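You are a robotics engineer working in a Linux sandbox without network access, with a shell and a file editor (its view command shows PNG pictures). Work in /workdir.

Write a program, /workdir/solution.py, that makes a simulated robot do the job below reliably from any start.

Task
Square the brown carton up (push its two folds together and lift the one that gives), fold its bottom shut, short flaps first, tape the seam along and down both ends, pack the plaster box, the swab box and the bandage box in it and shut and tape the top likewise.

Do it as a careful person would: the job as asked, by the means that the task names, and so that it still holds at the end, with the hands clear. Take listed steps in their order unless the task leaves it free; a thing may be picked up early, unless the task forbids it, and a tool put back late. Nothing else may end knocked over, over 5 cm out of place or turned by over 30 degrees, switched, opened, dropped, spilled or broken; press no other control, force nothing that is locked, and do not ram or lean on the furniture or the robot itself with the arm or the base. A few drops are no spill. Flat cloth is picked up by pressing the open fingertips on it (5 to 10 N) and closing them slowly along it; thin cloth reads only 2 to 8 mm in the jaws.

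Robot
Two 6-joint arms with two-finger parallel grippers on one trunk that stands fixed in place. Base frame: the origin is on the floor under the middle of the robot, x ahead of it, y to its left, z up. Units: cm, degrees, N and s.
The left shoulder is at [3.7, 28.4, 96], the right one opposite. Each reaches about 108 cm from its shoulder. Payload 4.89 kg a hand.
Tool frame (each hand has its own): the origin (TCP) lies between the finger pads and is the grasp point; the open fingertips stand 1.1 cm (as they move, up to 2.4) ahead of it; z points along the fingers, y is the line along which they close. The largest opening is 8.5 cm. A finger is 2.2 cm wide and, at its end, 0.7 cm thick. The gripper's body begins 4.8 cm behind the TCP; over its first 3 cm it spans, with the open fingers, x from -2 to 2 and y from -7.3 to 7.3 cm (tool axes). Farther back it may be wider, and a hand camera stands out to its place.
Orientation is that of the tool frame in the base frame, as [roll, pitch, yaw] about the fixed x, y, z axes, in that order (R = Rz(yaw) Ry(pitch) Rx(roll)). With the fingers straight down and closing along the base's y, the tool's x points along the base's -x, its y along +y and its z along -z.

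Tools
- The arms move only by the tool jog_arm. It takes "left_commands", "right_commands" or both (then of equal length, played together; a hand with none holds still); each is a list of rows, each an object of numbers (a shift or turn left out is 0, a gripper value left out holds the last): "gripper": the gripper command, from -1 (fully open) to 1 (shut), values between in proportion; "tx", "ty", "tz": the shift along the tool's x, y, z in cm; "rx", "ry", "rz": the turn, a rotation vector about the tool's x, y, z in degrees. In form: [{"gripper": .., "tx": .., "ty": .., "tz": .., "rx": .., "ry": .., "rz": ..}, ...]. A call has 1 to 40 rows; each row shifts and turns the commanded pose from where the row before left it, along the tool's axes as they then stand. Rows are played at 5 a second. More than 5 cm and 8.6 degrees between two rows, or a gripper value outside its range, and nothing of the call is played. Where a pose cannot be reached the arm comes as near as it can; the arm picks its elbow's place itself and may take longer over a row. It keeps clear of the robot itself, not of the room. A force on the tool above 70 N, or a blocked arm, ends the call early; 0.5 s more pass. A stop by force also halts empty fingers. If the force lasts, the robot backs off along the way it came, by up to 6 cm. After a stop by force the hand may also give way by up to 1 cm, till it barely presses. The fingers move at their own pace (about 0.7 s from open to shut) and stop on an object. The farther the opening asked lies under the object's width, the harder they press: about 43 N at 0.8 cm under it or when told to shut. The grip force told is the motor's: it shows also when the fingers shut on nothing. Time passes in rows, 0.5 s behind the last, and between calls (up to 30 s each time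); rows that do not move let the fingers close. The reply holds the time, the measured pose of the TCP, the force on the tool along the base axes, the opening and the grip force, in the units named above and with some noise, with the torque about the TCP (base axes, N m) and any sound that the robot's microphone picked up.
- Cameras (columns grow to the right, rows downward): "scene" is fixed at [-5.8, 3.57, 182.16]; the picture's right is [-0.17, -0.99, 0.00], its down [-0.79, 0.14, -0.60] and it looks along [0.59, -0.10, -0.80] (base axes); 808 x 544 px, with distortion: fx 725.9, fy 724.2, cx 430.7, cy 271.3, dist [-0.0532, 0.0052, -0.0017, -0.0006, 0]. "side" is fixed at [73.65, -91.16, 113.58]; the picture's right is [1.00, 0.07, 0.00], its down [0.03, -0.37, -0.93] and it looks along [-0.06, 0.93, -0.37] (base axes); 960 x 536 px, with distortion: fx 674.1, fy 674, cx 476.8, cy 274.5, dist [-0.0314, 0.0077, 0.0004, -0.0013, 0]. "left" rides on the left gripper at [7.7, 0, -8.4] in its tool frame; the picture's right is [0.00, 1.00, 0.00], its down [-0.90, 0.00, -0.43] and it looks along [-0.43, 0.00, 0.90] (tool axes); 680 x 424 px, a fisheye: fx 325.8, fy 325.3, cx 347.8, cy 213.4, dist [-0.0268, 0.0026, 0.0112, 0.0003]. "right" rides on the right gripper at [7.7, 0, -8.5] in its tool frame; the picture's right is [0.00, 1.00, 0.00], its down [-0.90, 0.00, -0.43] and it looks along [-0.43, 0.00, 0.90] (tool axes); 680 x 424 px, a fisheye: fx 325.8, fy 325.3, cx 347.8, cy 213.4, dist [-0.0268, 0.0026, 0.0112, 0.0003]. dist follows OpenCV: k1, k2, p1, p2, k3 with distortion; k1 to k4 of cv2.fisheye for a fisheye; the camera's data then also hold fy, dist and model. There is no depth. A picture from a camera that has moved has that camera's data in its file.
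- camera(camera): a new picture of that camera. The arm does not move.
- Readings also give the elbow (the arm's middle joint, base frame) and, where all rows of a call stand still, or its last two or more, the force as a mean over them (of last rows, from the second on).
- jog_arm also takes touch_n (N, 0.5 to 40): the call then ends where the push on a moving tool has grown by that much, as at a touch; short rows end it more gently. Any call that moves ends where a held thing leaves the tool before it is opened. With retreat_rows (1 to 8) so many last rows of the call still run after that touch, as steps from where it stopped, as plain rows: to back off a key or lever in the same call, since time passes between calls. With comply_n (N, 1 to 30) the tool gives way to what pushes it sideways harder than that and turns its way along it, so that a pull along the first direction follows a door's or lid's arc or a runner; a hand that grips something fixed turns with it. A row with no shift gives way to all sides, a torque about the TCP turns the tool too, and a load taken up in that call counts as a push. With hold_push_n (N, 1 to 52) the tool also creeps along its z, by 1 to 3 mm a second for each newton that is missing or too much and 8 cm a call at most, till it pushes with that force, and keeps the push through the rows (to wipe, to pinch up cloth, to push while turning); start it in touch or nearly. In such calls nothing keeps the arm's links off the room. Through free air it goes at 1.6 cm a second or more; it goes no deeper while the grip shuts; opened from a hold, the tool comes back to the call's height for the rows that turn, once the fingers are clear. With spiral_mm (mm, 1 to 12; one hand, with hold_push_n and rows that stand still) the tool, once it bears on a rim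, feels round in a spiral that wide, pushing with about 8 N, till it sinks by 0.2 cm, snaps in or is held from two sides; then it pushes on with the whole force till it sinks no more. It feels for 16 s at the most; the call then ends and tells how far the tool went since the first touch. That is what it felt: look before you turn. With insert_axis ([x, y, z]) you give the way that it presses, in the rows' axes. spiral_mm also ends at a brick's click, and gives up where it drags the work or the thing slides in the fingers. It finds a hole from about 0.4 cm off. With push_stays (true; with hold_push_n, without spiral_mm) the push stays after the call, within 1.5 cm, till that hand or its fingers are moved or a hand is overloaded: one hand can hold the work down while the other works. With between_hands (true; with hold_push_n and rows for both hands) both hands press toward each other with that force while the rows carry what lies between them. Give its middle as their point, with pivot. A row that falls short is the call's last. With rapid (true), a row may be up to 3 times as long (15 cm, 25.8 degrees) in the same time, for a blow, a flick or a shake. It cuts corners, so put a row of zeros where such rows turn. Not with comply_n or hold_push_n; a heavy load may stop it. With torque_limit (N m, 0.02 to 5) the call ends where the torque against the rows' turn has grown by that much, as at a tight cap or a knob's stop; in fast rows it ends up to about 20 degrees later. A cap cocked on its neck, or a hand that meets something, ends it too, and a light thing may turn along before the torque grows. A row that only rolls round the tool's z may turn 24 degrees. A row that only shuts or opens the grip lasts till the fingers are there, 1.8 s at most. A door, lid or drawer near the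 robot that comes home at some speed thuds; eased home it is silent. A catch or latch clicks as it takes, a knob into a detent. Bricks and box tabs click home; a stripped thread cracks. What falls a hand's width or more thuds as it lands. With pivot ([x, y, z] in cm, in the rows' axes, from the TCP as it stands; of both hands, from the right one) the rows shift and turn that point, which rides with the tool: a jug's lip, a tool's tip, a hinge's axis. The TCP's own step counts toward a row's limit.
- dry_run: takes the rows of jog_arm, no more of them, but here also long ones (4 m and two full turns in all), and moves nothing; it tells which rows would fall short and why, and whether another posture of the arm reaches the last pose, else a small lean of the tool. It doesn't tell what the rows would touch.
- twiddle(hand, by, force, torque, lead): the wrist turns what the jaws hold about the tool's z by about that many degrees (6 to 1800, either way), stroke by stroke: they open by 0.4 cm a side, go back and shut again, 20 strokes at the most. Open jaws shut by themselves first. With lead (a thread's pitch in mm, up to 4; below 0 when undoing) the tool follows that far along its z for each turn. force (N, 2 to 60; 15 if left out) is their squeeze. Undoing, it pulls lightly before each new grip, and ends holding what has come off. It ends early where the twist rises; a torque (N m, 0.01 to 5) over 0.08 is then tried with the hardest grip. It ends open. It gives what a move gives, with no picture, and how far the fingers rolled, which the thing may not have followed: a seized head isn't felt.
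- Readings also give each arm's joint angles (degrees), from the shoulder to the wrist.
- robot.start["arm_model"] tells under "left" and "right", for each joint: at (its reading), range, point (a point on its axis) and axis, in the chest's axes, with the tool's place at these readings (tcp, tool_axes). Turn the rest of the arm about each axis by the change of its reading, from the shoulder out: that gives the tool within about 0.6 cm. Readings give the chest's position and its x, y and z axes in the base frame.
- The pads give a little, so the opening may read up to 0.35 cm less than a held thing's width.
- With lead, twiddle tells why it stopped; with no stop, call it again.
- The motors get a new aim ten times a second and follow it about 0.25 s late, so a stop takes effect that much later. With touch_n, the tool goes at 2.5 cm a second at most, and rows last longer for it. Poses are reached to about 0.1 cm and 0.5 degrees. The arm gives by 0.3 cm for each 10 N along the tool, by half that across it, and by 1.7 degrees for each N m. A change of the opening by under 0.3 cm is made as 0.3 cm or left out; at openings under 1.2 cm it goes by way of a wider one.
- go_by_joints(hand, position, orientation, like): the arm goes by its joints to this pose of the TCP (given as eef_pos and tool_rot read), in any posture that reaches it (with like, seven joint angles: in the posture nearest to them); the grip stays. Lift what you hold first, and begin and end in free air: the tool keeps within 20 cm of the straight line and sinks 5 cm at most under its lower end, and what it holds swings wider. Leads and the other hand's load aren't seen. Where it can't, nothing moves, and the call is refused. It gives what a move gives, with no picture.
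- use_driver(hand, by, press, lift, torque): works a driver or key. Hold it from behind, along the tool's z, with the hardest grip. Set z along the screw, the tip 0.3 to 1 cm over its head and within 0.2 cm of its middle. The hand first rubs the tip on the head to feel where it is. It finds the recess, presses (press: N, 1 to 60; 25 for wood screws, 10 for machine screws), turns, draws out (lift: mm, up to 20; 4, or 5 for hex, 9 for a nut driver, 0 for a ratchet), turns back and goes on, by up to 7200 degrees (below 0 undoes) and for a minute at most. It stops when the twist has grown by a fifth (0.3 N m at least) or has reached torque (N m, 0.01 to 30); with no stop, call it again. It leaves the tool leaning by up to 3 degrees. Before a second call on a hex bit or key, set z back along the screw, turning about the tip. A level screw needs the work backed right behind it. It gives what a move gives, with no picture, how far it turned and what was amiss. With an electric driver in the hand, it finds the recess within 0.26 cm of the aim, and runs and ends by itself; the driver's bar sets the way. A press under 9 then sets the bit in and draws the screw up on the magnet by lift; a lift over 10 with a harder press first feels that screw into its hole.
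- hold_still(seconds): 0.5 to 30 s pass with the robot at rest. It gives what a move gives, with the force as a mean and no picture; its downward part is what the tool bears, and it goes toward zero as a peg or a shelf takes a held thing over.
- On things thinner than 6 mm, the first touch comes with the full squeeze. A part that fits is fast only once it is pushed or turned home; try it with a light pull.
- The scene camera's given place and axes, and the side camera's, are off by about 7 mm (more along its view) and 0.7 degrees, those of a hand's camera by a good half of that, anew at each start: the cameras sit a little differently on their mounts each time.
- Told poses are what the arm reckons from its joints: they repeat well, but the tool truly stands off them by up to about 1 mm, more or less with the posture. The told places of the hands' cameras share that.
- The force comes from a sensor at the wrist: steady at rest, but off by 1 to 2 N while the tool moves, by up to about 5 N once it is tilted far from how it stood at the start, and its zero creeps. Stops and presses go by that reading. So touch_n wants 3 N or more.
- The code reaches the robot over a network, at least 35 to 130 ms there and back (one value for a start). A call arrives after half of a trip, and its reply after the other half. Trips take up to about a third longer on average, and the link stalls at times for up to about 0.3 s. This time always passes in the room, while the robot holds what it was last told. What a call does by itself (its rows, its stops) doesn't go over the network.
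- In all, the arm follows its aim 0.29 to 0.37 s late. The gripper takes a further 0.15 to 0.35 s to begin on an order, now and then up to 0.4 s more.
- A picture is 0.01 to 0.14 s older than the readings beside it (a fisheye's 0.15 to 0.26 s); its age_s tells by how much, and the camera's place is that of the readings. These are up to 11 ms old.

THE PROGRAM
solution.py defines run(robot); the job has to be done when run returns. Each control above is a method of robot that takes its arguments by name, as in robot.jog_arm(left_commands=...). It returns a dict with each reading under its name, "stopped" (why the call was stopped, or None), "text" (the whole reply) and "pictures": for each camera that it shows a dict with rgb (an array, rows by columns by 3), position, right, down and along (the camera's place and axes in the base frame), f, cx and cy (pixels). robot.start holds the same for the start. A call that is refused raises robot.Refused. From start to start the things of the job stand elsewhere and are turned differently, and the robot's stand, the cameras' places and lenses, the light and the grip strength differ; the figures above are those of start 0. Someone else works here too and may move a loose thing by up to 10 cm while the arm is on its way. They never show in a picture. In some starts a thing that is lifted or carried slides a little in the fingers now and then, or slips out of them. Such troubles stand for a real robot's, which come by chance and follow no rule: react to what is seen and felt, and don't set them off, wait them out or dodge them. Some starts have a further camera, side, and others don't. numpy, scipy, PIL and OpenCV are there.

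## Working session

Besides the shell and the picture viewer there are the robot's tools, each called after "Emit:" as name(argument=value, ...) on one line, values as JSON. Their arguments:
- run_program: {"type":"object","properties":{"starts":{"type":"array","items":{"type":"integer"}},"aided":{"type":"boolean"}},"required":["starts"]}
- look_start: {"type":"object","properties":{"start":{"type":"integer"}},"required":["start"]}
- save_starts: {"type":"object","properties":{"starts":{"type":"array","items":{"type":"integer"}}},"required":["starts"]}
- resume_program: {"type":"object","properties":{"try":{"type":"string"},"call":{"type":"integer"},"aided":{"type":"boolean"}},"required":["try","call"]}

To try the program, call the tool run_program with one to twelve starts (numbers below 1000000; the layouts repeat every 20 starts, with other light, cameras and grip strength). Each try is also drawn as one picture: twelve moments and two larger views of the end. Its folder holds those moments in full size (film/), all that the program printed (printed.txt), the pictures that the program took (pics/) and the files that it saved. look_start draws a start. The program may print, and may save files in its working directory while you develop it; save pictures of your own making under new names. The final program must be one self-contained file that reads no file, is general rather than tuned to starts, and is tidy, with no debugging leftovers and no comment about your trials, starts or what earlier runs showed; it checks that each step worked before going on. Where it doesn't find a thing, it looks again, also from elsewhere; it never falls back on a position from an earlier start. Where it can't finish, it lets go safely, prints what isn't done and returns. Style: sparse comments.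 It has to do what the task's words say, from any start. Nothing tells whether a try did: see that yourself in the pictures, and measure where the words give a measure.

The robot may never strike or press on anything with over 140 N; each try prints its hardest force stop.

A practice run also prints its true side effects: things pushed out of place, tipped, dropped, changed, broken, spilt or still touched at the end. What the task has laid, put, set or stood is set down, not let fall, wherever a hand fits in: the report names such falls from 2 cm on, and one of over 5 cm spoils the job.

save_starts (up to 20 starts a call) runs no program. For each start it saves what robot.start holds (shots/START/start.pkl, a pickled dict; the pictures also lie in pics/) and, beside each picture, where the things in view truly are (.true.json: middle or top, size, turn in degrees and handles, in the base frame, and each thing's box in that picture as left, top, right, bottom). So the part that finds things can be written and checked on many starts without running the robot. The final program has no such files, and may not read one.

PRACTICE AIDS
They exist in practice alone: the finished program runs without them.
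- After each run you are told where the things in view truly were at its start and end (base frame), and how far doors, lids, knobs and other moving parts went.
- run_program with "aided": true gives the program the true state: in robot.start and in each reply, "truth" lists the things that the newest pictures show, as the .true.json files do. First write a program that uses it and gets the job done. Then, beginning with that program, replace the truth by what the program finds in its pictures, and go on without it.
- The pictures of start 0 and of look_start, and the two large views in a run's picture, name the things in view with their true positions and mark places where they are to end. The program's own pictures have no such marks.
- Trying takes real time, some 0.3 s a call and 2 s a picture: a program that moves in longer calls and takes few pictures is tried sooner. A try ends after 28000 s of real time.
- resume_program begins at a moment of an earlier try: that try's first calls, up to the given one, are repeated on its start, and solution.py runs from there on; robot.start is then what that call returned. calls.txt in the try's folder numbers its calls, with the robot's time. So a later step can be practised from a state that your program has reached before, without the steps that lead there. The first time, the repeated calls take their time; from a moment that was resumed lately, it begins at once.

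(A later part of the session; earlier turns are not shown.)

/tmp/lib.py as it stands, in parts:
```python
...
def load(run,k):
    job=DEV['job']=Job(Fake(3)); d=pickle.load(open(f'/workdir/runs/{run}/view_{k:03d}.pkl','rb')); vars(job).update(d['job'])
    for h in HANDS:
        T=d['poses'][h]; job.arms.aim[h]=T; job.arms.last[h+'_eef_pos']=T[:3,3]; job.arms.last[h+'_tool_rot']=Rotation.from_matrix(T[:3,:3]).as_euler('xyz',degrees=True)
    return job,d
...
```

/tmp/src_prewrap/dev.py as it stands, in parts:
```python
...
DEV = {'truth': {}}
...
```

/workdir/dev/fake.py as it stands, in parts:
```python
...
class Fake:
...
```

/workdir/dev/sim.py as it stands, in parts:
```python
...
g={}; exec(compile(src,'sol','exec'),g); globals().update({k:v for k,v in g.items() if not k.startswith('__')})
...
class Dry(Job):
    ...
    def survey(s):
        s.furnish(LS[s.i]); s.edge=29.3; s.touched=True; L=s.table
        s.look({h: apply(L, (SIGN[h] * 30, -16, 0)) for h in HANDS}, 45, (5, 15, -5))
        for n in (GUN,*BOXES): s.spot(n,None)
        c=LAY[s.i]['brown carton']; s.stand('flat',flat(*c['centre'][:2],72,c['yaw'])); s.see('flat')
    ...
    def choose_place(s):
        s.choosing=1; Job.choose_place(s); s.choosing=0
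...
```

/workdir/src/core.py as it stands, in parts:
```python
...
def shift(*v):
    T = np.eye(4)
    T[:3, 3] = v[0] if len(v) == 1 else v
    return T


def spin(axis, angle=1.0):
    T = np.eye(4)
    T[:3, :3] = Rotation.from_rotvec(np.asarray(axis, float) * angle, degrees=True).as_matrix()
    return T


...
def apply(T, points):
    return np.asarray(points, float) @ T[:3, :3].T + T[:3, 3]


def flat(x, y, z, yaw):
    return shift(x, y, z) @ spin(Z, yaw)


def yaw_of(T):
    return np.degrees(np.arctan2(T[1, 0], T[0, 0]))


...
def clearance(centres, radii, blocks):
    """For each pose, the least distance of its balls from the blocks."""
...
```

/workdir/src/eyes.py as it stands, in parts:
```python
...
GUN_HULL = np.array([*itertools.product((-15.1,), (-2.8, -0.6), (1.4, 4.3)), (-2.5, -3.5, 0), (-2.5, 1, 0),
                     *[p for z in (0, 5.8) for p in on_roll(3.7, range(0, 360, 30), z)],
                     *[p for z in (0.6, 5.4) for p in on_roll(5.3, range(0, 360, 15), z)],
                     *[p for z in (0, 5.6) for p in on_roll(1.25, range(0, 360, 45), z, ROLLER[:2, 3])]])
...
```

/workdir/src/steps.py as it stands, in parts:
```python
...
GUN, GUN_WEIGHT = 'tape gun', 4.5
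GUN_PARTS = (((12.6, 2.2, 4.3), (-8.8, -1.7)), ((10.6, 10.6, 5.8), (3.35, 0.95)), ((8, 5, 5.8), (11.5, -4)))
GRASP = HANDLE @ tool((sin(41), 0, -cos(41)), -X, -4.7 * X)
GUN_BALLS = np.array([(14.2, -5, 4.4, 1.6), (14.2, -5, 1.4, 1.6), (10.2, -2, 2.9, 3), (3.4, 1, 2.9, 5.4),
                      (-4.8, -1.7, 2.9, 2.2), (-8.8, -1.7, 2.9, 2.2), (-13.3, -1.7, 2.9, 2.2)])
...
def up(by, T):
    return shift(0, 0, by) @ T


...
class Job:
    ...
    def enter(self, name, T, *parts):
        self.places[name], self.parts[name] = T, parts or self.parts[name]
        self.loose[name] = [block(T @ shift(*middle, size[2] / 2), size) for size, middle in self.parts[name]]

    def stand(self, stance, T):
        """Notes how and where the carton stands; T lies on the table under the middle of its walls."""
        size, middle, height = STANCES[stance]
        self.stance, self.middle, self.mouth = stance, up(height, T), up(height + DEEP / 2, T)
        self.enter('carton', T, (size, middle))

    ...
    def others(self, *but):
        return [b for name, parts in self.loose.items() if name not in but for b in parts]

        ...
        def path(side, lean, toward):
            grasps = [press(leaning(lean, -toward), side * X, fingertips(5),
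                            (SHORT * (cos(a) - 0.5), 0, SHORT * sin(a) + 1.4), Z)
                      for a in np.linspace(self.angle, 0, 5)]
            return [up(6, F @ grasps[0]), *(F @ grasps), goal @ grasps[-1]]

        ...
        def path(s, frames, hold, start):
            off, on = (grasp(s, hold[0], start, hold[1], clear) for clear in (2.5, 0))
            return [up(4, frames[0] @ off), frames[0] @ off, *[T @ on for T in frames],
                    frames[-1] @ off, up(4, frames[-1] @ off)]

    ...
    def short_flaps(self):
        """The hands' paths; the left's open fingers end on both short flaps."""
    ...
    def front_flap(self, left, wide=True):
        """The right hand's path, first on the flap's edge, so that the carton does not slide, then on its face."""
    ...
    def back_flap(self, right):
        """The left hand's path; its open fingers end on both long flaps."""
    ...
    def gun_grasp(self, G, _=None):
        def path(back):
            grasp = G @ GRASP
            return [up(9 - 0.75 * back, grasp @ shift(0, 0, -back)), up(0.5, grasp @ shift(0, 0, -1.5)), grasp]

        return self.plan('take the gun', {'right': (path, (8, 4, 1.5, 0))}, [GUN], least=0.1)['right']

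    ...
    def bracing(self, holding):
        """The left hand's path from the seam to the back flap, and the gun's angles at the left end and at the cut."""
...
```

```bash
cd /workdir; cat src/core.py
```

```text
"""Squares a flat carton up, shuts and tapes its bottom, packs three boxes and shuts and tapes its top."""
import itertools
import re
from contextlib import suppress
from functools import partial

import cv2
import numpy as np
from numpy.linalg import inv, norm
from scipy.spatial.transform import Rotation

X, Y, Z = np.eye(3)
HANDS = ('left', 'right')
SIGN = {'left': -1, 'right': 1}


class Failed(Exception):
    """A step did not work."""


class NoWay(Failed):
    """The arms cannot get at something."""


# ---------------------------------------------------------------- geometry

def sin(a):
    return np.sin(np.radians(a))


def cos(a):
    return np.cos(np.radians(a))


def unit(v):
    return np.asarray(v, float) / norm(v)


def wrap(a, period=360):
    return (a + period / 2) % period - period / 2


def shift(*v):
    T = np.eye(4)
    T[:3, 3] = v[0] if len(v) == 1 else v
    return T


def spin(axis, angle=1.0):
    T = np.eye(4)
    T[:3, :3] = Rotation.from_rotvec(np.asarray(axis, float) * angle, degrees=True).as_matrix()
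    return T


def turn_of(T):
    return Rotation.from_matrix(T[:3, :3]).as_rotvec(degrees=True)


def apply(T, points):
    return np.asarray(points, float) @ T[:3, :3].T + T[:3, 3]


def flat(x, y, z, yaw):
    return shift(x, y, z) @ spin(Z, yaw)


def yaw_of(T):
    return np.degrees(np.arctan2(T[1, 0], T[0, 0]))


def tool(along, camera_side, at, point=(0, 0, 0)):
    """The hand's pose with its fingers `along` and its own `point` lying `at`."""
    z = unit(along)
    y = unit(np.cross(z, camera_side))
    T = np.eye(4)
    T[:3, :3] = np.column_stack([np.cross(y, z), y, z])
    T[:3, 3] = np.asarray(at, float) - T[:3, :3] @ point
    return T


def between(A, B, t):
    T = A @ spin(turn_of(inv(A) @ B), t)
    T[:3, 3] = A[:3, 3] + t * (B[:3, 3] - A[:3, 3])
    return T


def leaning(x, y=0):
    """The way of fingers that point down from a hand leaning by these angles toward x and y."""
    return -unit([np.tan(np.radians(x)), np.tan(np.radians(y)), 1])


def press(along, camera_side, points, at, normal):
    """The hand's pose with the foremost of its `points` lying `at` a face with this normal."""
    R = tool(along, camera_side, (0, 0, 0))
    points = apply(R, points)
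    depth = points @ normal
    weights = np.exp((depth.min() - depth) / 0.3)
    point = weights @ points / weights.sum()
    return shift(at - point + normal * (point @ normal - depth.min())) @ R


def fingertips(gap, sides=(-1, 1)):
    return [(x, s * (gap / 2 + y), tip(gap)) for x in (-1.1, 1.1) for y in (0, 0.7) for s in sides]


def knuckles(gap):
    return [(0, s * y, z, r) for s in (-1, 1)
            for y, z, r in ((1.3 + gap / 2, tip(gap) - 5, 2), (4.6 + gap / 10, -5.8 - 0.28 * gap, 1.7))]


def tip(gap):
    """How far the fingertips stand ahead of the TCP at this opening."""
    return np.sqrt(5.72 ** 2 - (gap / 2 - 0.55) ** 2) - 3.26


def block(T, size, poses=slice(None)):
    """Something to keep clear of, at all the poses of a path or at some."""
    return inv(T), np.asarray(size, float) / 2, poses


def clearance(centres, radii, blocks):
    """For each pose, the least distance of its balls from the blocks."""
    least = np.full(len(centres), 50.0)
    for T, half, poses in blocks:
        d = np.abs(apply(T, centres[poses])) - half
        d = norm(np.maximum(d, 0), axis=-1) + np.minimum(d.max(-1), 0)
        least[poses] = np.minimum(least[poses], (d - radii).min(1))
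    return least


# ---------------------------------------------------------------- arms

UPPER, FORE, SIDE, WRIST, HAND = 42.5, 39.2, 13.4, 10.0, 24.2
SHOULDER = {h: np.array([6.0, -42.0 * s, 96.0]) for h, s in SIGN.items()}
BODY = [block(shift(0, 0, 40), (32, 112, 80)), block(shift(-10, 0, 130), (6.5, 6.5, 100))]
PALM = np.array([(0, 0, -14, 4), (8, 0, -10.2, 2.8), (-3.8, 0, -10.5, 2.3), (0, 0, -8, 3),
                 (0, 5.4, -8, 2), (0, -5.4, -8, 2)])
FINGERS = np.array([(0, y, z, r) for y in (-3.5, 0, 3.5) for z, r in ((0.5, 1.8), (-3.5, 2.4))])


class Posture:
    """An arm at each of some poses: joint angles, balls that enclose it, and its ease (1 good, 0 at a limit)."""

    def __init__(self, hand, poses, extra=()):
        poses = np.asarray(poses)
        s, x, z = SIGN[hand], poses[:, :3, 0], poses[:, :3, 2]
        wrist = poses[:, :3, 3] - HAND * z - SHOULDER[hand]
        radius = np.maximum(norm(wrist[:, :2], axis=1), SIDE + 0.1)
        pan = np.arctan2(wrist[:, 1], wrist[:, 0]) - s * np.arcsin(SIDE / radius)
        out = np.stack([np.cos(pan), np.sin(pan), 0 * pan], 1)
        across = np.cross(Z, out)
        bend = np.arccos(np.clip(s * (z * across).sum(1), -1, 1))
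        pitch = np.arctan2(-(z * out).sum(1), -z[:, 2])
        link = np.cos(pitch)[:, None] * out - np.sin(pitch)[:, None] * Z
        end = wrist - WRIST * link - s * SIDE * across
        length = norm(end, axis=1)
        elbow = np.arccos(np.clip((length ** 2 - UPPER ** 2 - FORE ** 2) / (2 * UPPER * FORE), -1, 1))
        lift = (np.arctan2((end * out).sum(1), end[:, 2])
                - np.arctan2(FORE * np.sin(elbow), UPPER + FORE * np.cos(elbow)))
        roll = s * np.arctan2((np.cross(-link, x) * z).sum(1), -(link * x).sum(1))
        q = np.degrees(np.stack([pan, lift, elbow, lift + elbow - pitch, bend, np.unwrap(roll)], 1))
        self.q = q
        tightest = 159 - np.maximum(q[:, 1] - 25, 0) / 8
        sharpest = 150 + 32 * np.abs(cos(q[:, 5]))
        self.slack = UPPER + FORE - 0.3 - length
        self.ease = np.min([self.slack / 3, (radius - 22) / 8, (tightest - q[:, 2]) / 4,
                            (268 - q[:, 3]) / 15, (q[:, 3] + 10) / 20, (80 - np.abs(q[:, 4] - 90)) / 15,
                            (sharpest - q[:, 4]) / 5, (174 - np.abs(q[:, 5])) / 10], 0)
        joint = UPPER * (np.sin(lift)[:, None] * out + np.cos(lift)[:, None] * Z)
        balls = [(s * 13.8 * across + joint * t, 6) for t in np.linspace(0.2, 1, 6)]
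        balls += [(joint + (end - joint) * t, 5.8 - 1.3 * t) for t in np.linspace(0, 1, 8)]
        balls += [(end + s * SIDE * across * t, 4.6) for t in (0.5, 1)]
        balls += [(wrist + link * t, 4.6) for t in (-12.5, -5)] + [(wrist + z * t, 4.6) for t in (-2.5, 0, 5)]
        own = np.vstack([PALM, *extra])
        carried = np.einsum('nij,kj->nki', poses[:, :3, :3], own[:, :3]) + poses[:, None, :3, 3]
        self.centres = np.concatenate([np.stack([c for c, _ in balls], 1) + SHOULDER[hand], carried], 1)
        self.radii = np.concatenate([[r for _, r in balls], own[:, 3]])

    def room(self, blocks):
        return clearance(self.centres, self.radii, blocks)

    def apart(self, other):
        """The gap to the other arm, less the berth that the robot gives its upper arms."""
        mine, theirs = (p.radii + 3 * (np.arange(len(p.radii)) < 6) for p in (self, other))
        return (norm(self.centres[:, :, None] - other.centres[:, None], axis=-1) - mine[:, None] - theirs).min((1, 2))

    def merit(self, blocks):
        return min(1.0, self.ease.min(), self.room(blocks).min() / 3)


def inward(hand, T):
    """The level way from a place toward the hand's shoulder."""
    return unit((SHOULDER[hand] - T[:3, 3]) * (1, 1, 0))


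def choose(options, blocks, extra=None, keep=12):
    """Of each hand's options (cost, poses, note) those that go best together; gives the merit and the notes."""
    ranked = []
    for hand, some in options.items():
        rated = []
        for cost, poses, note in some:
            posture = Posture(hand, poses, (extra or {}).get(hand, ()))
            rated.append((1 if note is None else posture.merit(blocks), cost, posture, note))
        ranked.append(sorted(rated, key=lambda r: r[1] - r[0])[:keep])
    best = None
    for picks in itertools.product(*ranked):
        merit, cost = min(p[0] for p in picks), sum(p[1] for p in picks)
        if best and merit - cost <= best[0]:
            continue
        if len(picks) == 2:
            merit = min(merit, (picks[0][2].apart(picks[1][2]).min() - 1) / 4)
        if not best or merit - cost > best[0]:
            best = merit - cost, merit, {h: p[3] for h, p in zip(options, picks)}
    return best[1:]


def swing(hand, A, B, n, before=(), after=()):
    """Poses from A to B, between those before and after, that roll the wrist the way its joint allows."""
    axis = np.cross(A[:3, 2], B[:3, 2])
    tilt = axis / max(norm(axis), 1e-9) * np.degrees(np.arctan2(norm(axis), A[:3, 2] @ B[:3, 2]))
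    roll = turn_of(inv(spin(tilt) @ A) @ B)[2]
    times = np.linspace(0, 1, n + 1)

    def path(by):
        poses = np.array([spin(tilt, t) @ A @ spin(Z, by * t) for t in times])
        poses[:, :3, 3] = A[:3, 3] + times[:, None] * (B[:3, 3] - A[:3, 3])
        return [*before, *poses, *after]

    poses = path(roll)
    last = Posture(hand, poses).q[-1, 5]
    if abs(last) > 180:
        poses = path(roll - 360 * np.sign(last) * SIGN[hand])
    return poses[1:]


class Arms:
    def __init__(self, robot):
        self.robot = robot
        self.last = dict(robot.start)
        self.aim = {h: self.pose(h) for h in HANDS}
        self.load = {h: () for h in HANDS}
        self.holding = set()
        self.heard = []

    def pose(self, hand):
        T = shift(self.last[hand + '_eef_pos'])
        T[:3, :3] = Rotation.from_euler('xyz', self.last[hand + '_tool_rot'], degrees=True).as_matrix()
        return T

    def force(self, hand):
        return np.array(self.last[hand + '_ft_force'], float)

    def gap(self, hand):
        return self.last[hand + '_finger_gap']

    def settle(self, *hands):
        for h in hands or HANDS:
            self.aim[h] = self.pose(h)

    def move(self, paths, step=3.0, turn=7.0, gap=None, rest=0, **options):
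        """Takes the hands through their poses together; gives the reason if the move was cut short."""
        paths = {h: [self.aim[h], *np.reshape(p, (-1, 4, 4))] for h, p in paths.items()}
        rows = {h: [] for h in paths}
        for k in range(1, max(map(len, paths.values()))):
            legs = {h: (p[min(k - 1, len(p) - 1)], p[min(k, len(p) - 1)]) for h, p in paths.items()}
            n = max(max(norm(B[:3, 3] - A[:3, 3]) / step, norm(turn_of(inv(A) @ B)) / turn) for A, B in legs.values())
            n = max(1, int(np.ceil(n - 1e-6)))
            for h, (A, B) in legs.items():
                rows[h] += [between(A, B, i / n) for i in range(1, n + 1)]
        for h in rows:
            rows[h] += [rows[h][-1]] * rest
        for first in range(0, max(map(len, rows.values())), 40):
            commands = {}
            for h in rows:
                commands[h + '_commands'] = []
                for T in rows[h][first:first + 40]:
                    D, self.aim[h] = inv(self.aim[h]) @ T, T
                    row = dict(zip(('tx', 'ty', 'tz', 'rx', 'ry', 'rz'), map(float, [*D[:3, 3], *turn_of(D)])))
                    if gap is not None:
                        row['gripper'] = float(np.clip(1 - (gap[h] if isinstance(gap, dict) else gap) / 4.25, -1, 1))
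                    commands[h + '_commands'].append(row)
            reply = self.robot.jog_arm(**commands, **options)
            self.last.update(reply)
            self.heard += re.findall(r'\w+', ''.join(re.findall(r'heard: (.*)', reply['text'])))
            trouble = reply['stopped'] or ('out of reach' if 'out of reach' in reply['text'] else None)
            if trouble:
                self.settle(*rows)
                if 'left the tool' in trouble and not any(h + ' hand' in trouble for h in self.holding):
                    row = first + int(re.search(r'row (\d+)', trouble).group(1)) - 1
                    return self.move({h: r[row:] or r[-1:] for h, r in rows.items()}, step, turn, gap, **options)
                return trouble
        return None

    def go(self, paths, **how):
        trouble = self.move(paths, **how)
        if trouble:
            raise Failed(trouble)

    def bear(self, hand, force):
        """Presses straight down, and keeps doing so while the other hand works."""
        down = -self.aim[hand][2, :3]
        self.go({hand: self.aim[hand]}, rest=5, hold_push_n=force, insert_axis=down.tolist(), push_stays=True)
        self.settle(hand)

    def grip(self, gap, *hands):
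        self.move({h: self.aim[h] for h in hands}, gap=gap, rest=4)

    def take(self, gap, *hands):
        self.grip(gap, *hands)
        self.holding |= set(hands)

    def release(self, gap, *hands):
        self.holding -= set(hands)
        self.load.update({h: () for h in hands})
        self.grip(gap, *hands)

    def back_off(self, by, *hands, **how):
        self.settle(*hands)
        self.go({h: self.aim[h] @ shift(0, 0, -by) for h in hands}, **how)

    def route(self, start, goals, blocks):
        """The hands' paths through free air, by way of places high enough to clear the blocks and each other."""
        ends = {h: (start[h], goals.get(h, start[h])) for h in HANDS}
        best = None
        ways = [(*way, 0, 0) for way in ((0, 0), (6, 0), (12, 0), (12, 8), (20, 8), (20, 16), (30, 12), (30, 24),
                                         (6, -6), (12, -10), (20, -8), (20, -16), (30, -14))]
        for rise, draw, bow, side in ways + list(itertools.product((6, 12, 20), (0,), (5, 10), range(0, 360, 45))):
            paths = {}
            for h, (A, B) in ends.items():
                if h not in goals:
                    paths[h] = [A] * 18
                    continue
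                top = max(A[2, 3], B[2, 3], min(A[2, 3], B[2, 3]) + rise) if rise else 0
                over = [shift(draw * inward(h, T) + Z * max(0, top - T[2, 3])) @ T for T in (A, B)]
                paths[h] = swing(h, *over, 12, [between(A, over[0], t) for t in (0, 0.3, 0.6)],
                                 [between(over[1], B, t) for t in (0.4, 0.7, 1)])
                paths[h] = [shift(bow * sin(180 * k / 17) * spin(Z, side)[:3, 0]) @ T for k, T in enumerate(paths[h])]
            postures = {h: Posture(h, [ends[h][0], *paths[h]], (FINGERS, *self.load[h])) for h in HANDS}
            measures = [(postures['left'].apart(postures['right']) - 1) / 4]
            for h in goals:
                measures += [postures[h].ease, postures[h].room(blocks) / 3]
            worst = min(m.min() - min(1, m[0], m[-1]) for m in measures) - (rise + abs(draw) + bow) / 300
            if not best or worst > best[0]:
                best = worst, {h: paths[h] for h in goals}
            if best[0] > -0.1:
                break
        return best

    def travel(self, goals, blocks, gap=None, tries=3):
        self.settle(*goals)
        worst, paths = self.route(self.aim, goals, blocks)
        stages = [paths]
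        if len(goals) == 2 and worst < -0.3:
            for order in (HANDS, HANDS[::-1]):
                a = self.route(self.aim, {order[0]: goals[order[0]]}, blocks)
                b = self.route({**self.aim, order[0]: goals[order[0]]}, {order[1]: goals[order[1]]}, blocks)
                if min(a[0], b[0]) > worst:
                    worst, stages = min(a[0], b[0]), [a[1], b[1]]
        note('route', round(worst, 2)) if worst < -0.25 else None
        for paths in stages:
            moved = [k for k in range(18) if any(
                not np.allclose(p[k], p[k - 1] if k else self.aim[h], atol=1e-3) for h, p in paths.items())]
            trouble = self.move({h: [p[k] for k in moved or [0]] for h, p in paths.items()},
                                step=4 if worst > -0.9 else 1, turn=8.3 if worst > -0.9 else 3, gap=gap, rest=1)
            if trouble == 'out of reach' and tries:
                note('short', self.last['text'][:200])
                return self.travel(goals, blocks, gap, tries - 1)
            if trouble:
                raise Failed(trouble)
```

```bash
cd /workdir; cat dev/sim.py; cat src/dev.py; sed -n 175,326p src/steps.py
```

```text
"""kinematic dry run: python3 dev/sim.py [layouts]; env P='du=.. dyaw=..', WHY='plan name'"""
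import sys,os,itertools; sys.path.insert(0,'/workdir/dev')
from fake import *
src=''.join(open(f'/workdir/src/{n}.py').read() for n in ('core','eyes','steps','dev'))
g={}; exec(compile(src,'sol','exec'),g); globals().update({k:v for k,v in g.items() if not k.startswith('__')})
g['find_held_gun']=lambda v,G:(G,1)
g['find_seam']=lambda v,C:C
g['probe']=g['report']=lambda *a,**k:{}
DEV.update({k:float(v) for k,v in (p.split('=') for p in os.environ.get('P','').split())})
LS=pickle.load(open('/workdir/dev/leaflets.pkl','rb'))
GUNS={4:(31,-12.3,95),5:(33,-10,101),6:(32.3,-4.8,83),8:(31,-9.2,81),9:(32.5,-3.9,86),12:(32,-7,80),14:(33,-12,100),15:(32,-6,76),19:(33,-10,90)}
import itertools as it; CNT=it.count()
Arms.force=lambda s,h: next(CNT)*10*np.array([SIGN[h],-SIGN[h],1.])
class Dry(Job):
    def view(s,*a): return None
    def survey(s):
        s.furnish(LS[s.i]); s.edge=29.3; s.touched=True; L=s.table
        s.look({h: apply(L, (SIGN[h] * 30, -16, 0)) for h in HANDS}, 45, (5, 15, -5))
        for n in (GUN,*BOXES): s.spot(n,None)
        c=LAY[s.i]['brown carton']; s.stand('flat',flat(*c['centre'][:2],72,c['yaw'])); s.see('flat')
    def spot(s,name,views):
        t=LAY[s.i]['red tape gun' if name==GUN else name]; T=flat(*t['centre'][:2],72,t['yaw'])
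        if name==GUN and hasattr(s,'place'): T=s.places[GUN]
        elif name==GUN and s.i in GUNS: u,v,a=GUNS[s.i]; T=s.table@flat(u,v,0,a)
        s.enter(name,T,*(GUN_PARTS if name==GUN else [(t['size'],(0,0))])); return T,t['size']
    def roomier(s):
        s.choosing=1; r=None if os.environ.get('STAY') else Job.roomier(s); s.choosing=0; return r
    def recognise(s,views,*st,**k): s.angle=0 if s.stance=='flat' else 90; return True
    def choose_place(s):
        s.choosing=1; Job.choose_place(s); s.choosing=0
    def feel_table(s,h,T): return 72

    def taped(s,*a): return True
    def packed(s,*a): return True
    def plan(self,what,paths,but=('carton',),more=(),still=None,load=None,**k):
        if os.environ.get('WHY','~') in what and not getattr(self,'choosing',0):
            blocks=self.blocks(*but)+list(more)
            names=['beam','mast','table','wall','shelf','rail','leaflet']+[n for n in self.loose if n not in but for _ in self.loose[n]]+['more']*len(more)
            for hand,(path,*ch) in paths.items():
                R=[]
                for how in itertools.product(*ch):
                    p=Posture(hand,path(*how),(load or self.arms.load).get(hand,())); R.append((p.merit(blocks),how,p))
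                m,how,p=max(R,key=lambda r:r[0])
                kk=p.ease.argmin(); rooms=[p.room([b]) for b in blocks]; j=int(np.argmin([r.min() for r in rooms]))
                print(f'   {what} {hand} merit {m:.2f} {how} ease {p.ease[kk]:.2f}@{kk}/{len(p.ease)} q={p.q[kk].round().astype(int)} room {rooms[j].min():.1f} {names[j]}@{rooms[j].argmin()}')
        return Job.plan(self,what,paths,but,more,still,load,**k)
def dry(i,V=False,limit=.4):
    out=[]; g['note']=lambda *a:out.append(' '.join(map(str,a)).replace("'left': ",'').replace("'right': ",'')) if a[0] in('route','PLACE','ROOM') or a[0]=='plan' and (V or a[2]<limit) and not getattr(DEV['job'],'choosing',0) else None
    r=Fake(i); job=DEV['job']=Dry(r); job.i=i
    try: [p() for _,ps in job.steps() for p in ps] if not os.environ.get('SQ') else (job.survey(),job.square())
    except Failed as e: out.append('FAILED '+str(e))
    P={h:Posture(h,r.log[h]) for h in r.log}
    if os.environ.get('E'): [print(h,P[h].ease.argmin(),P[h].q[P[h].ease.argmin()].round()) for h in P]
    print(i,'rows',r.rows,'ease',*[f'{P[h].ease.min():.2f}' for h in P],'room',*[f"{P[h].room(job.fixed).min():.1f}" for h in P],'apart %.1f'%P['left'].apart(P['right']).min(),'|',' | '.join(o if V else o.split('{')[0].replace('plan ','') for o in out),flush=True)
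if __name__=='__main__':
    for i in map(int,sys.argv[1:]) if len(sys.argv)>1 else range(20): dry(i,bool(os.environ.get('V')))


import sys
np.set_printoptions(precision=2, suppress=True, linewidth=200)
DEV = {'truth': {}}


def note(*a):
    if a[0] == 'plan' and (a[2] > .6 and a[1] != 'shift the gun' or sys._getframe(3).f_code.co_name in ('choose_place', 'roomier', 'shifting')) or a[0] == 'plan' and a[1] == 'shift the gun' and a[2] < -.1: return
    with open('log.txt', 'a') as f:
        print(*a, file=f)


def truth(rep):
    t = rep.get('truth') or []
    return {x['name']: x for x in (t.get('things', t) if isinstance(t, dict) else t)}


def state(T):
    return ' '.join(sorted(f"{n[13:].replace(' flap', '').replace(' bottom', 'B').replace(' top', 'T').replace(' wall', 'W')}={t['now']:.0f}"
                           for n, t in T.items() if 'now' in t and abs(t['now']) > 1.5 and n[13:] not in ('back wall', 'left wall')))


def walls(T, yaw):
    names = ('brown carton left wall', 'brown carton right wall')
    if all(n in T for n in names):
        a, b = (np.array(T[n]['centre']) for n in names)
        return flat(*(a + b) / 2, yaw + wrap(np.degrees(np.arctan2(*(b - a)[1::-1])) - yaw, 180))


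def probe(what, look=False, cams=()):
    job = DEV['job']; a = job.arms; W = inv(job.places['carton']); R = W[:3, :3]
    note(f"[{what}] t={a.last['time']}", a.last.get('stopped') or '', ' '.join(a.heard[DEV.get('nh', 0):]),
         *[f"| {h[0]} {apply(W, a.pose(h)[:3, 3])} F {np.round(R @ a.force(h), 1)} g {a.gap(h)}" for h in HANDS]); DEV['nh'] = len(a.heard)
    if 'truth' not in a.robot.start: return
    T = {}
    for c in list(cams) or (['right'] if look else []):
        T.update(truth(job.view(c).reply))
    if T:
        K = walls(T, yaw_of(job.places['carton']))
        note('    STATE', state(T), *(['walls', (W @ K)[:3, 3], round(yaw_of(W @ K), 1)] if K is not None else []))
        if 'red tape gun' in T and 'right' in a.holding:
            G = a.pose('right') @ inv(GRASP) @ shift(0, 0, 2.9)
            note('    gun in hand', apply(inv(G), T['red tape gun']['centre']), T['red tape gun']['tilt'])


def report(name, T, score, stance=None, angle=None):
    S, more = DEV['truth'], ''
    name = 'red tape gun' if name == GUN else name
    if T is None:
        return note('SEE', name, 'none')
    if name == 'fallen':
        D = inv(DEV['job'].table) @ T
        return note('SEE', f"#{DEV.get('rec')} fallen", D[:3, 3].round(1), Rotation.from_matrix(D[:3, :3]).as_euler('xyz', degrees=True).round(), round(float(score), 2))
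    if name == 'carton':
        K = walls(S, yaw_of(T))
        if stance in ('flat', 'tube') and 'brown carton' in S:
            K = flat(*S['brown carton']['centre'], S['brown carton']['yaw'])
        more = f'{stance} {angle:.0f} ' + state(S)
    else:
        K = flat(*S[name]['centre'], S[name]['yaw']) if name in S else None
    error = f'err {(inv(K) @ T)[:2, 3]} {wrap(yaw_of(inv(K) @ T), 180):.1f}' if K is not None else ''
    job = DEV['job']; D = inv(job.table) @ T if hasattr(job, 'table') else T
    note('SEE', f"#{DEV.get('rec')}", name, f'at {D[:2, 3].round(1)} {yaw_of(D):.0f}', error, score if isinstance(score, list) else round(score, 2), more)


def record(camera, reply, view):
    import pickle
    view.reply = reply
    k = DEV['rec'] = DEV.get('rec', -1) + 1
    T = truth(reply)
    for n in ('red tape gun', 'brown carton', *BOXES):
        if n in T and n in DEV['truth'] and norm(np.subtract(T[n]['centre'], DEV['truth'][n]['centre'])) > 1:
            note('    moved', n, np.subtract(T[n]['centre'], DEV['truth'][n]['centre']), 'tilt', T[n].get('tilt'), 't', reply.get('time'))
    if reply.get('time', 0) > DEV.get('seen', 0) + 1.5:
        DEV['truth'] = {n: t for n, t in DEV['truth'].items() if 'now' not in t}
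    DEV['seen'] = reply.get('time', 0)
    DEV['truth'].update(T)
    picture = dict(reply['pictures'][camera]); picture['rgb'] = cv2.imencode('.png', picture['rgb'])[1]
    job = DEV['job']
    pickle.dump({'camera': camera, 'picture': picture, 'place': view.place, 'hidden': np.packbits(view.hidden), 'time': reply.get('time'),
                 'truth': reply.get('truth'), 'poses': {h: job.arms.pose(h) for h in HANDS},
                 'job': {k: v for k, v in vars(job).items() if k != 'arms'}}, open(f'view_{k:03d}.pkl', 'wb'))
    def choose_place(self):
        """The spot near the table's front edge where the arms get best at the carton in all the steps to come."""
        rated, F, start = [], self.places['carton'], self.stance
        for yaw, u in itertools.product((0, -10, 10, 48), (-5, -8, -2, -11)):
            depth = (LONG * abs(sin(yaw)) + SHORT * cos(yaw)) / 2 + 1.7
            self.place, self.merits = self.table @ flat(u, depth - self.edge, 0, yaw), []
            try:
                for stance in ('standing', 'lying', 'open'):
                    self.turning(stance)
                    self.stand(stance, self.place)
                    if stance != 'lying':
                        right = self.front_flap(self.short_flaps()['left'][-1], stance == 'open')[-1]
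                        self.bracing(self.back_flap(right)[-1])
                right = self.place @ shift(35, -10, 35) @ spin(X, 180)
                for name, slot in SLOTS.items():
                    self.packing(name, slot, self.places[name], BOXES[name], right)
                rated.append((min(self.merits) - len(rated) / 100, self.place))
            except NoWay:
                rated.append((len(self.merits) / 100 - 1, self.place))
            self.stand(start, F)
            if rated[-1][0] > 0.45:
                break
        self.place = max(rated, key=lambda r: r[0])[1]
        note('PLACE', round(max(r[0] for r in rated), 2), (inv(self.table) @ self.place)[:2, 3].round(1), round(yaw_of(inv(self.table) @ self.place)))

    # ------------------------------------------------------------ looking

    def view(self, camera, reply=None):
        """A camera's picture, with the robot's own parts left out."""
        arms = self.arms
        reply = reply or arms.robot.camera(camera=camera)
        arms.last.update(reply)
        picture = reply['pictures'][camera]
        if camera in HANDS and self.offset.get(camera, (0, 0))[1] < 0.5 and arms.gap(camera) > 8:
            found = camera_offset(picture, arms.pose(camera), arms.gap(camera))
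            self.offset[camera] = max(found, self.offset.get(camera, found), key=lambda f: f[1])
        view = View(picture, self.offset[camera][0] if camera in self.offset else (0, 0, 0))
        view.tone[..., 1:] -= self.cast.get(camera, 0)
        for hand in HANDS:
            y, z = arms.gap(hand) / 2, tip(arms.gap(hand))
            fingers = [(0, s * (y + a), z - b, r) for s in (-1, 1)
                       for a, b, r in ((0.4, 0.8, 1.4), (0.6, 2.3, 1.5), (0.9, 4, 1.9), (1.2, 6, 2.5))]
            posture = Posture(hand, [arms.pose(hand)], (fingers,))
            view.hide(posture.centres[0], posture.radii)
        record(camera, reply, view)
        return view

    def look(self, targets, distance=42, slants=(35, 25, 45, 15), attempt=0):
        """Takes the hands' cameras to where they see their targets, and gives their views."""
        def pose(hand, draw, slant, toward, side):
            ray = self.table[:3, :3] @ leaning(SIGN[hand] * slant, -toward)
            side = (self.table @ spin(Z, SIGN[hand] * side))[:3, :3] @ -Y
            camera = tool(ray, side, targets[hand] - (distance + 3 * attempt) * ray)
            return [shift(draw * inward(hand, camera)) @ camera @ spin(Y, 14) @ shift(-7.7, 0, 8.45)]

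        towards = ((15, 25, 5, 35), (35, 30, 40, 20), (0, 5, -5, 15))[attempt % 3]
        for draw in (0, 10, 20):
            choices = {h: (partial(pose, h, draw), slants, towards, (0, 45, -45, 90, -90)) for h in targets}
            try:
                self.travel({h: p[0] for h, p in self.plan('look', choices, but=(), least=-1).items()}, gap=8.5)
                break
            except Failed as trouble:
                probe('TROUBLE looking ' + str(trouble))
                self.arms.grip(8.5, *targets)
                if not isinstance(trouble, NoWay):
                    break
        return [self.view(h) for h in targets]

    def survey(self):
        """Finds the table by its leaflet, and the things on it."""
        arms = self.arms
        views = [self.view(camera, arms.robot.start) for camera in arms.robot.start['pictures']]
        for attempt in range(3):
            L, score = find_leaflet(views, TABLE)
            report('leaflet', L, score)
            if score > 0.35:
                break
            arms.go({h: shift(-6, -8 * SIGN[h], 6) @ arms.aim[h] for h in HANDS}, rest=1)
            views = [self.view(camera) for camera in arms.robot.start['pictures']]
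        else:
            raise Failed('cannot make out the table')
        self.furnish(L)
        targets = {h: apply(L, (SIGN[h] * 30, -16, 0)) for h in HANDS}
        views = self.look(targets, 45, (5, 15, -5))
        for hand, view in zip(HANDS, views):
            self.cast[hand] = np.median(view.tone[~view.hidden], axis=0)[1:] - np.float32(TABLE_TINT)
            view.tone[..., 1:] -= self.cast[hand]
        self.furnish(settle_leaflet(views, L, 3)[0])
        self.edge = find_edge(views, self.table)
        report('leaflet', self.table, self.edge)
        missing = [GUN, *BOXES]
        self.places = {name: self.level(shift(targets['right' if name == GUN else 'left'])) for name in missing}
        for attempt in (1, 2, 3):
            missing = [name for name in missing if not self.spot(name, views)]
            if missing and attempt < 3:
                views = self.look(targets, 45, (5, 15, -5), attempt)
        self.stand('flat', self.table @ shift(-6, -15, 0))
        self.see('flat')

    def spot(self, name, views):
        """Finds the gun or a small box on the table; gives its pose and its size, or nothing."""
        if name == GUN:
            (T, score), size = find_gun(views, self.table[2, 3], self.on_table), None
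        else:
            T, size, score = find_box(views, name, self.table[2, 3], self.on_table)
        report(name, T, score)
        if score > 0.55:
            self.enter(name, T, *(GUN_PARTS if name == GUN else [(size, (0, 0))]))
            return T, size

    def see(self, *stances, hands=HANDS, slants=(35, 25, 45, 15)):
        """Finds the carton in one of these stances."""
        for attempt in range(3):
            views = self.look({h: up(3, self.middle)[:3, 3] for h in hands}, 42, slants, attempt)
            views += [self.view(h) for h in HANDS if h not in hands]
            if self.recognise(views, *stances, wide=attempt > 0):
                return views
        raise Failed('cannot make out the carton')

    def recognise(self, views, *stances, wide=False):
        found = [(*find_carton(views, stance, self.level(self.middle), wide), stance) for stance in stances]
        T, angle, score, stance = max(found, key=lambda f: f[2])
        report('carton', T, [(f[3], round(float(f[2]), 2)) for f in found], stance, angle)
        if score < (0.37 if alike(T, self.middle, 360, 2) else 0.42) or not self.on_table(T[:3, 3]):
            return False
        self.stand(stance, T)
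        self.angle = angle
        return True

    def reach(self, name, hand, paths):
        """Takes a hand over a thing and makes sure that it is still there; gives the path and the thing's size."""
        before = None
        for attempt in range(5):
            places = {hand: up(3, self.places[name])[:3, 3]}
            views = self.look(places, 32, (10, 0, 20, -10), 0 if before else attempt)
            for other in BOXES if name in BOXES else ():
                if other != name and other in self.loose:
                    self.spot(other, views)
            found = self.spot(name, views)
            if not found:
                continue
            poses = paths(*found)
            self.travel({hand: poses[0]})
            if before and alike(before[0], found[0], 180):
                return poses, found[1]
            before, again = found, self.spot(name, [self.view(hand)])
            if again and alike(again[0], found[0], 180):
                return poses, found[1]
        raise Failed('cannot find the ' + name)

    # ------------------------------------------------------------ squaring
```

View /workdir/runs/063_start189/film.png

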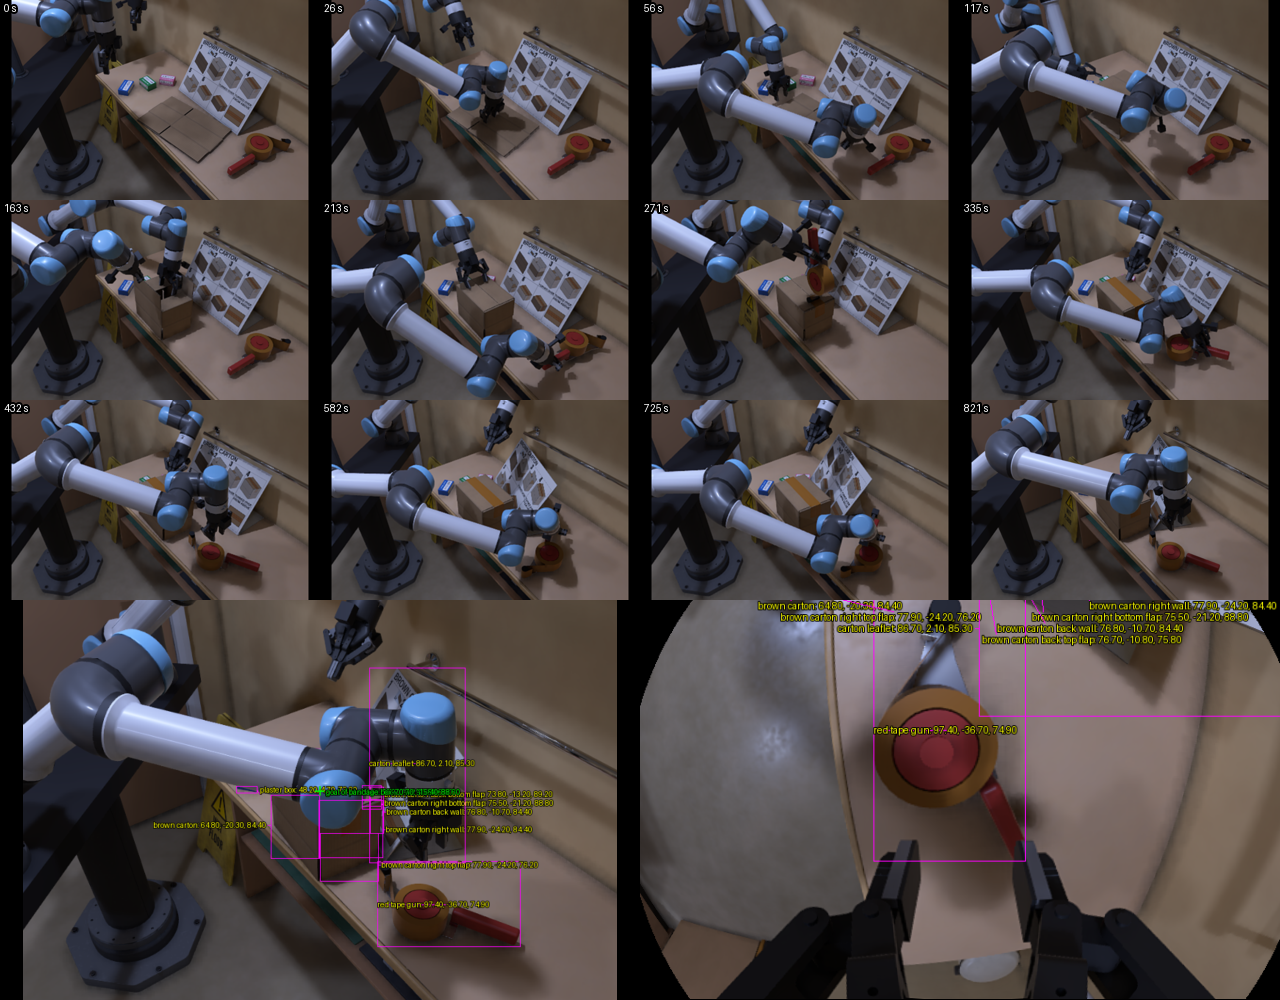

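```bash
cd /workdir; nproc; cat dev/fake.py; grep -n "STANCES\s*=" -A6 src/eyes.py; grep -n "^HANDLE\|^ROLLER\|^LEAFLET\|^GUN_HULL" -A1 src/eyes.py; cat src/t11.py
```

```text
2
"""kinematic stand-in for the robot: follows rows exactly"""
import pickle,numpy as np,sys
from scipy.spatial.transform import Rotation as Rot
sys.path.insert(0,'/workdir/dev')
from arm import layouts
LAY=layouts()
for i,T in enumerate(LAY):
    if 'red tape gun' not in T:
        c=T['brown carton']; a=np.radians(-45); p=np.array(c['centre'][:2])+41*np.array([np.cos(a),np.sin(a)])+5*np.array([-np.sin(a),np.cos(a)])
        T['red tape gun']={'name':'red tape gun','centre':[*p,74.9],'yaw':45,'size':[30.7,12.5,5.8]}
class Fake:
    class Refused(Exception): pass
    def __init__(s,i):
        s.start=pickle.load(open(f'/workdir/shots/{i}/start.pkl','rb')); s.start['truth']=list(LAY[i].values()); s.now={k:v for k,v in s.start.items() if k!='pictures'}; s.rows=0; s.log={'left':[],'right':[]}
    def jog_arm(s,left_commands=None,right_commands=None,**kw):
        for h,rows in(('left',left_commands),('right',right_commands)):
            p=np.array(s.now[h+'_eef_pos'],float); R=Rot.from_euler('xyz',s.now[h+'_tool_rot'],degrees=True)
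            for r in rows or [{}]*len(left_commands or right_commands):
                t=[r.get(k,0) for k in('tx','ty','tz')]; w=[r.get(k,0) for k in('rx','ry','rz')]
                assert np.linalg.norm(t)<=5 and np.linalg.norm(w)<=8.6
                p=p+R.apply(t); R=R*Rot.from_rotvec(w,degrees=True); T=np.eye(4); T[:3,:3]=R.as_matrix(); T[:3,3]=p; s.log[h].append(T)
            s.now[h+'_eef_pos']=p; s.now[h+'_tool_rot']=R.as_euler('xyz',degrees=True)
        touch=kw.get('touch_n',9)<6 and len(left_commands or right_commands)<40
        if touch:
            for h,rows in(('left',left_commands),('right',right_commands)):
                if rows:
                    k=min(len(rows)-1,5); T=s.log[h][-k-1]; s.now[h+'_eef_pos']=T[:3,3]
        for h,rows in(('left',left_commands),('right',right_commands)):
            if rows and 'gripper' in rows[-1]:
                gap=(1-rows[-1]['gripper'])*4.25; s.now[h+'_finger_gap']=2.2 if h=='right' and gap==0 else gap+.7*(h=='left' and 4<gap<4.9)
        gl,gr=s.now['left_finger_gap'],s.now['right_finger_gap']; s.n=getattr(s,'n',0)+1
        for h in s.log: s.now[h+'_ft_force']=[0,0,0]
        if sys._getframe(3).f_code.co_name!='travel' and sys._getframe(2).f_code.co_name!='travel' and (left_commands or [0])[-1:]==[{k:(left_commands or [{}])[-1].get(k) for k in (left_commands or [{}])[-1]}] and left_commands and abs(left_commands[-1]['tz'])<1e-6: s.k=getattr(s,'k',0)+10; s.now['left_ft_force']=[-s.k,s.k,s.k]
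        elif left_commands and right_commands and gl>8 and gr>2 and sys._getframe(2).f_code.co_name!='travel': s.now['left_ft_force']=[0,0,9]
        if sys._getframe(3).f_code.co_name=='meet': s.now['right_ft_force']=[0,0,0]
        s.rows+=len(left_commands or right_commands); s.now.update(stopped='touch' if touch else None,text='')
        return dict(s.now)
    def camera(s,camera): return dict(s.now)
179:STANCES = {'flat': ((37, 24.6, 1.3), (7.5, 0), 0.6),
180-           'tube': ((22.7, 24.6, 15.7), (0, 0), 7.85),
181-           'standing': ((22.7, 15.7, 24.6), (0, 0), 12.3),
182-           'capped': ((22.7, 15.7, 17.45), (0, 0), 12.3),
183-           'lying': ((22.7, 17.45, 15.7), (0, -3.575), 7.85),
184-           'open': ((22.7, 15.7, 17.45), (0, 0), 5.15),
185-           'splayed': ((22.7, 22, 17.45), (0, 0), 5.15),
175:ROLLER, HANDLE = shift(14.2, -5.05, 2.9), shift(0, -1.71, 2.85)
176-LONG, SHORT, DEEP, FLAP, BOARD = 22.0, 15.0, 9.6, 7.5, 0.35
--
282:GUN_HULL = np.array([*itertools.product((-15.1,), (-2.8, -0.6), (1.4, 4.3)), (-2.5, -3.5, 0), (-2.5, 1, 0),
283-                     *[p for z in (0, 5.8) for p in on_roll(3.7, range(0, 360, 30), z)],


plain_put_back, plain_open_out = Job.put_back, Job.open_out


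def dice(job):
    return np.random.default_rng(int(abs(job.arms.robot.start['pictures']['scene']['position'][0]) * 100 + .5))


def put_back(job, hand):
    arms = job.arms
    if job.held[hand][0] == GUN and not DEV.get('dropped') and arms.last['time'] > 150 and job.holds(hand) and abs(job.roller()[0] - 10) < 2:
        DEV['dropped'] = k = int(dice(job).integers(2, 10))
        arms.settle(hand)
        path = arms.route(arms.aim, {hand: up(5, job.homes[GUN] @ job.held[hand][1])}, job.blocks())[1][hand]
        arms.move({hand: path[:k]}, step=4, turn=8.3)
        G = arms.pose(hand) @ inv(GRASP)
        arms.move({hand: path[k]}, gap=3.4, rest=6)
        arms.grip(0, hand)
        note('DROP k', k, 'tilt', round(np.degrees(np.arccos(G[2, 2]))), 'from', apply(inv(job.table), G[:3, 3]).round(), arms.gap(hand))
        job.places[GUN] = job.level(shift(arms.aim[hand][:3, 3]))
    return plain_put_back(job, hand)


def taped(job, stance):
    job.take_gun()
    note('GOT IT', job.put_back('right'), job.arms.last['time'])
    raise SystemExit


Job.put_back, Job.taped = put_back, taped
first_run = run


def run(robot):
    with suppress(SystemExit):
        first_run(robot)
```

```bash
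cd /workdir; cat > dev/regrasp.py <<'EOF'
"""kinematic test of the gun recovery: python3 dev/regrasp.py N layouts"""
import sys,os,time; sys.path.insert(0,'/workdir/dev')
argv=sys.argv[1:]; sys.argv=sys.argv[:1]
from sim import *
g['note']=lambda *a:None
def state(i):
    f=f'/tmp/state{i}.pkl'; r=Fake(i); job=DEV['job']=Dry(r); job.i=i
    if os.path.exists(f):
        d,aim=pickle.load(open(f,'rb')); vars(job).update(d)
    else:
        job.survey(); job.choose_place(); job.stand('capped',job.place)
        right=job.front_flap(job.short_flaps()['left'][-1],False)[-1]; left=job.back_flap(right)[-1]
        aim={'left':job.bracing(left)[0][-1],'right':right}
        pickle.dump(({k:v for k,v in vars(job).items() if k!='arms'},aim),open(f,'wb'))
    job.arms.aim=dict(aim); job.arms.pose=lambda h:job.arms.aim[h]
    return job
BALLS=GUN_BALLS.copy(); BALLS[:,:3]=apply(GRASP,BALLS[:,:3])
def clear(job,G):
    return clearance(apply(G,BALLS[:,:3])[None],BALLS[:,3],job.fixed[3:]+job.others(GUN))[0]
def rest(job,T,tilt):
    T=T@spin(X,tilt); return up(job.table[2,3]-apply(T,GUN_HULL)[:,2].min(),T)
def recover(job,G):
    out=[]
    for k in range(7):
        job.enter(GUN,G,*GUN_PARTS); D=inv(job.table)@G
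        out.append('(%.0f %.0f %.0f%s)'%(*D[:2,3],yaw_of(D),'' if G[2,2]>.9 else ' t%.0f'%np.degrees(np.arccos(G[2,2]))))
        if k and clear(job,G)<0: out.append('HIT')
        if G[2,2]>.95:
            try: job.gun_grasp(G); return k,out
            except NoWay: pass
        for name in('shifting','hauling','dragging'):
            try: p=getattr(job,name)()
            except NoWay: continue
            out.append(name[0])
            if name=='dragging': G=shift((p[-1]-p[1])[:3,3]*(1,1,0))@G
            else:
                N=p[-1]@inv(p[1])@G
                if name=='shifting':
                    yaw=yaw_of(N); N=flat(*N[:2,3],job.table[2,3],yaw) if N[2,2]>.5 else rest(job,flat(*N[:2,3],0,yaw),90*np.sign(N[2,1]))
                G=N
            break
        else: return None,out+['stuck']
    return None,out
n=int(argv[0]); tilts=eval(os.environ.get('TILT','[0]')); total=bad=hits=0; steps=[]
for i in map(int,argv[1:]):
    rng=np.random.default_rng(i); job=state(i); home=job.places[GUN]; t=time.time(); res=[]
    for k in range(n):
        while True:
            G=rest(job,job.table@flat(rng.uniform(14,40),rng.uniform(-24,-2),0,rng.uniform(-180,180)),tilts[k%len(tilts)])
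            if clear(job,G)>0.3: break
        job.homes={GUN:home}; m,out=recover(job,G); total+=1; bad+=m is None; hits+='HIT' in out; res.append(m)
        if (m is None or 'HIT' in out or m>2) and os.environ.get('V'): print('  ',i,*out[:9])
    print(i,res,'%.0fs'%(time.time()-t),flush=True)
print('bad',bad,'hits',hits,'of',total)
EOF
(V=1 timeout 560 python3 dev/regrasp.py 10 9 3 0 > /tmp/r1.txt 2>&1 &  V=1 timeout 560 python3 dev/regrasp.py 10 15 6 12 > /tmp/r2.txt 2>&1; wait); cat /tmp/r1.txt /tmp/r2.txt | cut -c1-150
```

```text
Traceback (most recent call last):
  File "/workdir/dev/regrasp.py", line 46, in <module>
    rng=np.random.default_rng(i); job=state(i); home=job.places[GUN]; t=time.time(); res=[]
                                      ~~~~~^^^
  File "/workdir/dev/regrasp.py", line 12, in state
    right=job.front_flap(job.short_flaps()['left'][-1],False)[-1]; left=job.back_flap(right)[-1]
                         ~~~~~~~~~~~~~~~^^
  File "sol", line 1377, in short_flaps
  File "/workdir/dev/sim.py", line 46, in plan
    return Job.plan(self,what,paths,but,more,still,load,**k)
           ~~~~~~~~^^^^^^^^^^^^^^^^^^^^^^^^^^^^^^^^^^^^^^^^^
  File "sol", line 915, in plan
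NoWay: no way for the arms to fold the short flaps
   15 (39 -7 124) stuck
   15 (37 -15 -97) d (32 -18 -97) s (27 -12 -164) d (26 -19 -164) d (26 -19 -164)
   15 (38 -14 168) d (26 -19 168) s (27 -12 -74) HIT s (27 -12 -164) d
   15 (20 -16 -118) d (29 -18 -118) s (27 -12 -164) d (26 -19 -164) d (26 -19 -164)
   15 (37 -12 -58) d (37 -19 -58) d (37 -19 -58) d (37 -19 -58) d (37 -19 -58)
15 [1, None, None, None, 0, None, 1, 0, 0, None] 68s
6 [1, 0, 0, 2, 0, 2, 1, 1, 1, 2] 12s
   12 (37 -15 -101) s (27 -13 170) s (27 -13 20) s (32 -7 80)
12 [1, 1, 0, 1, 0, 1, 3, 0, 0, 1] 11s
bad 5 hits 1 of 30
```

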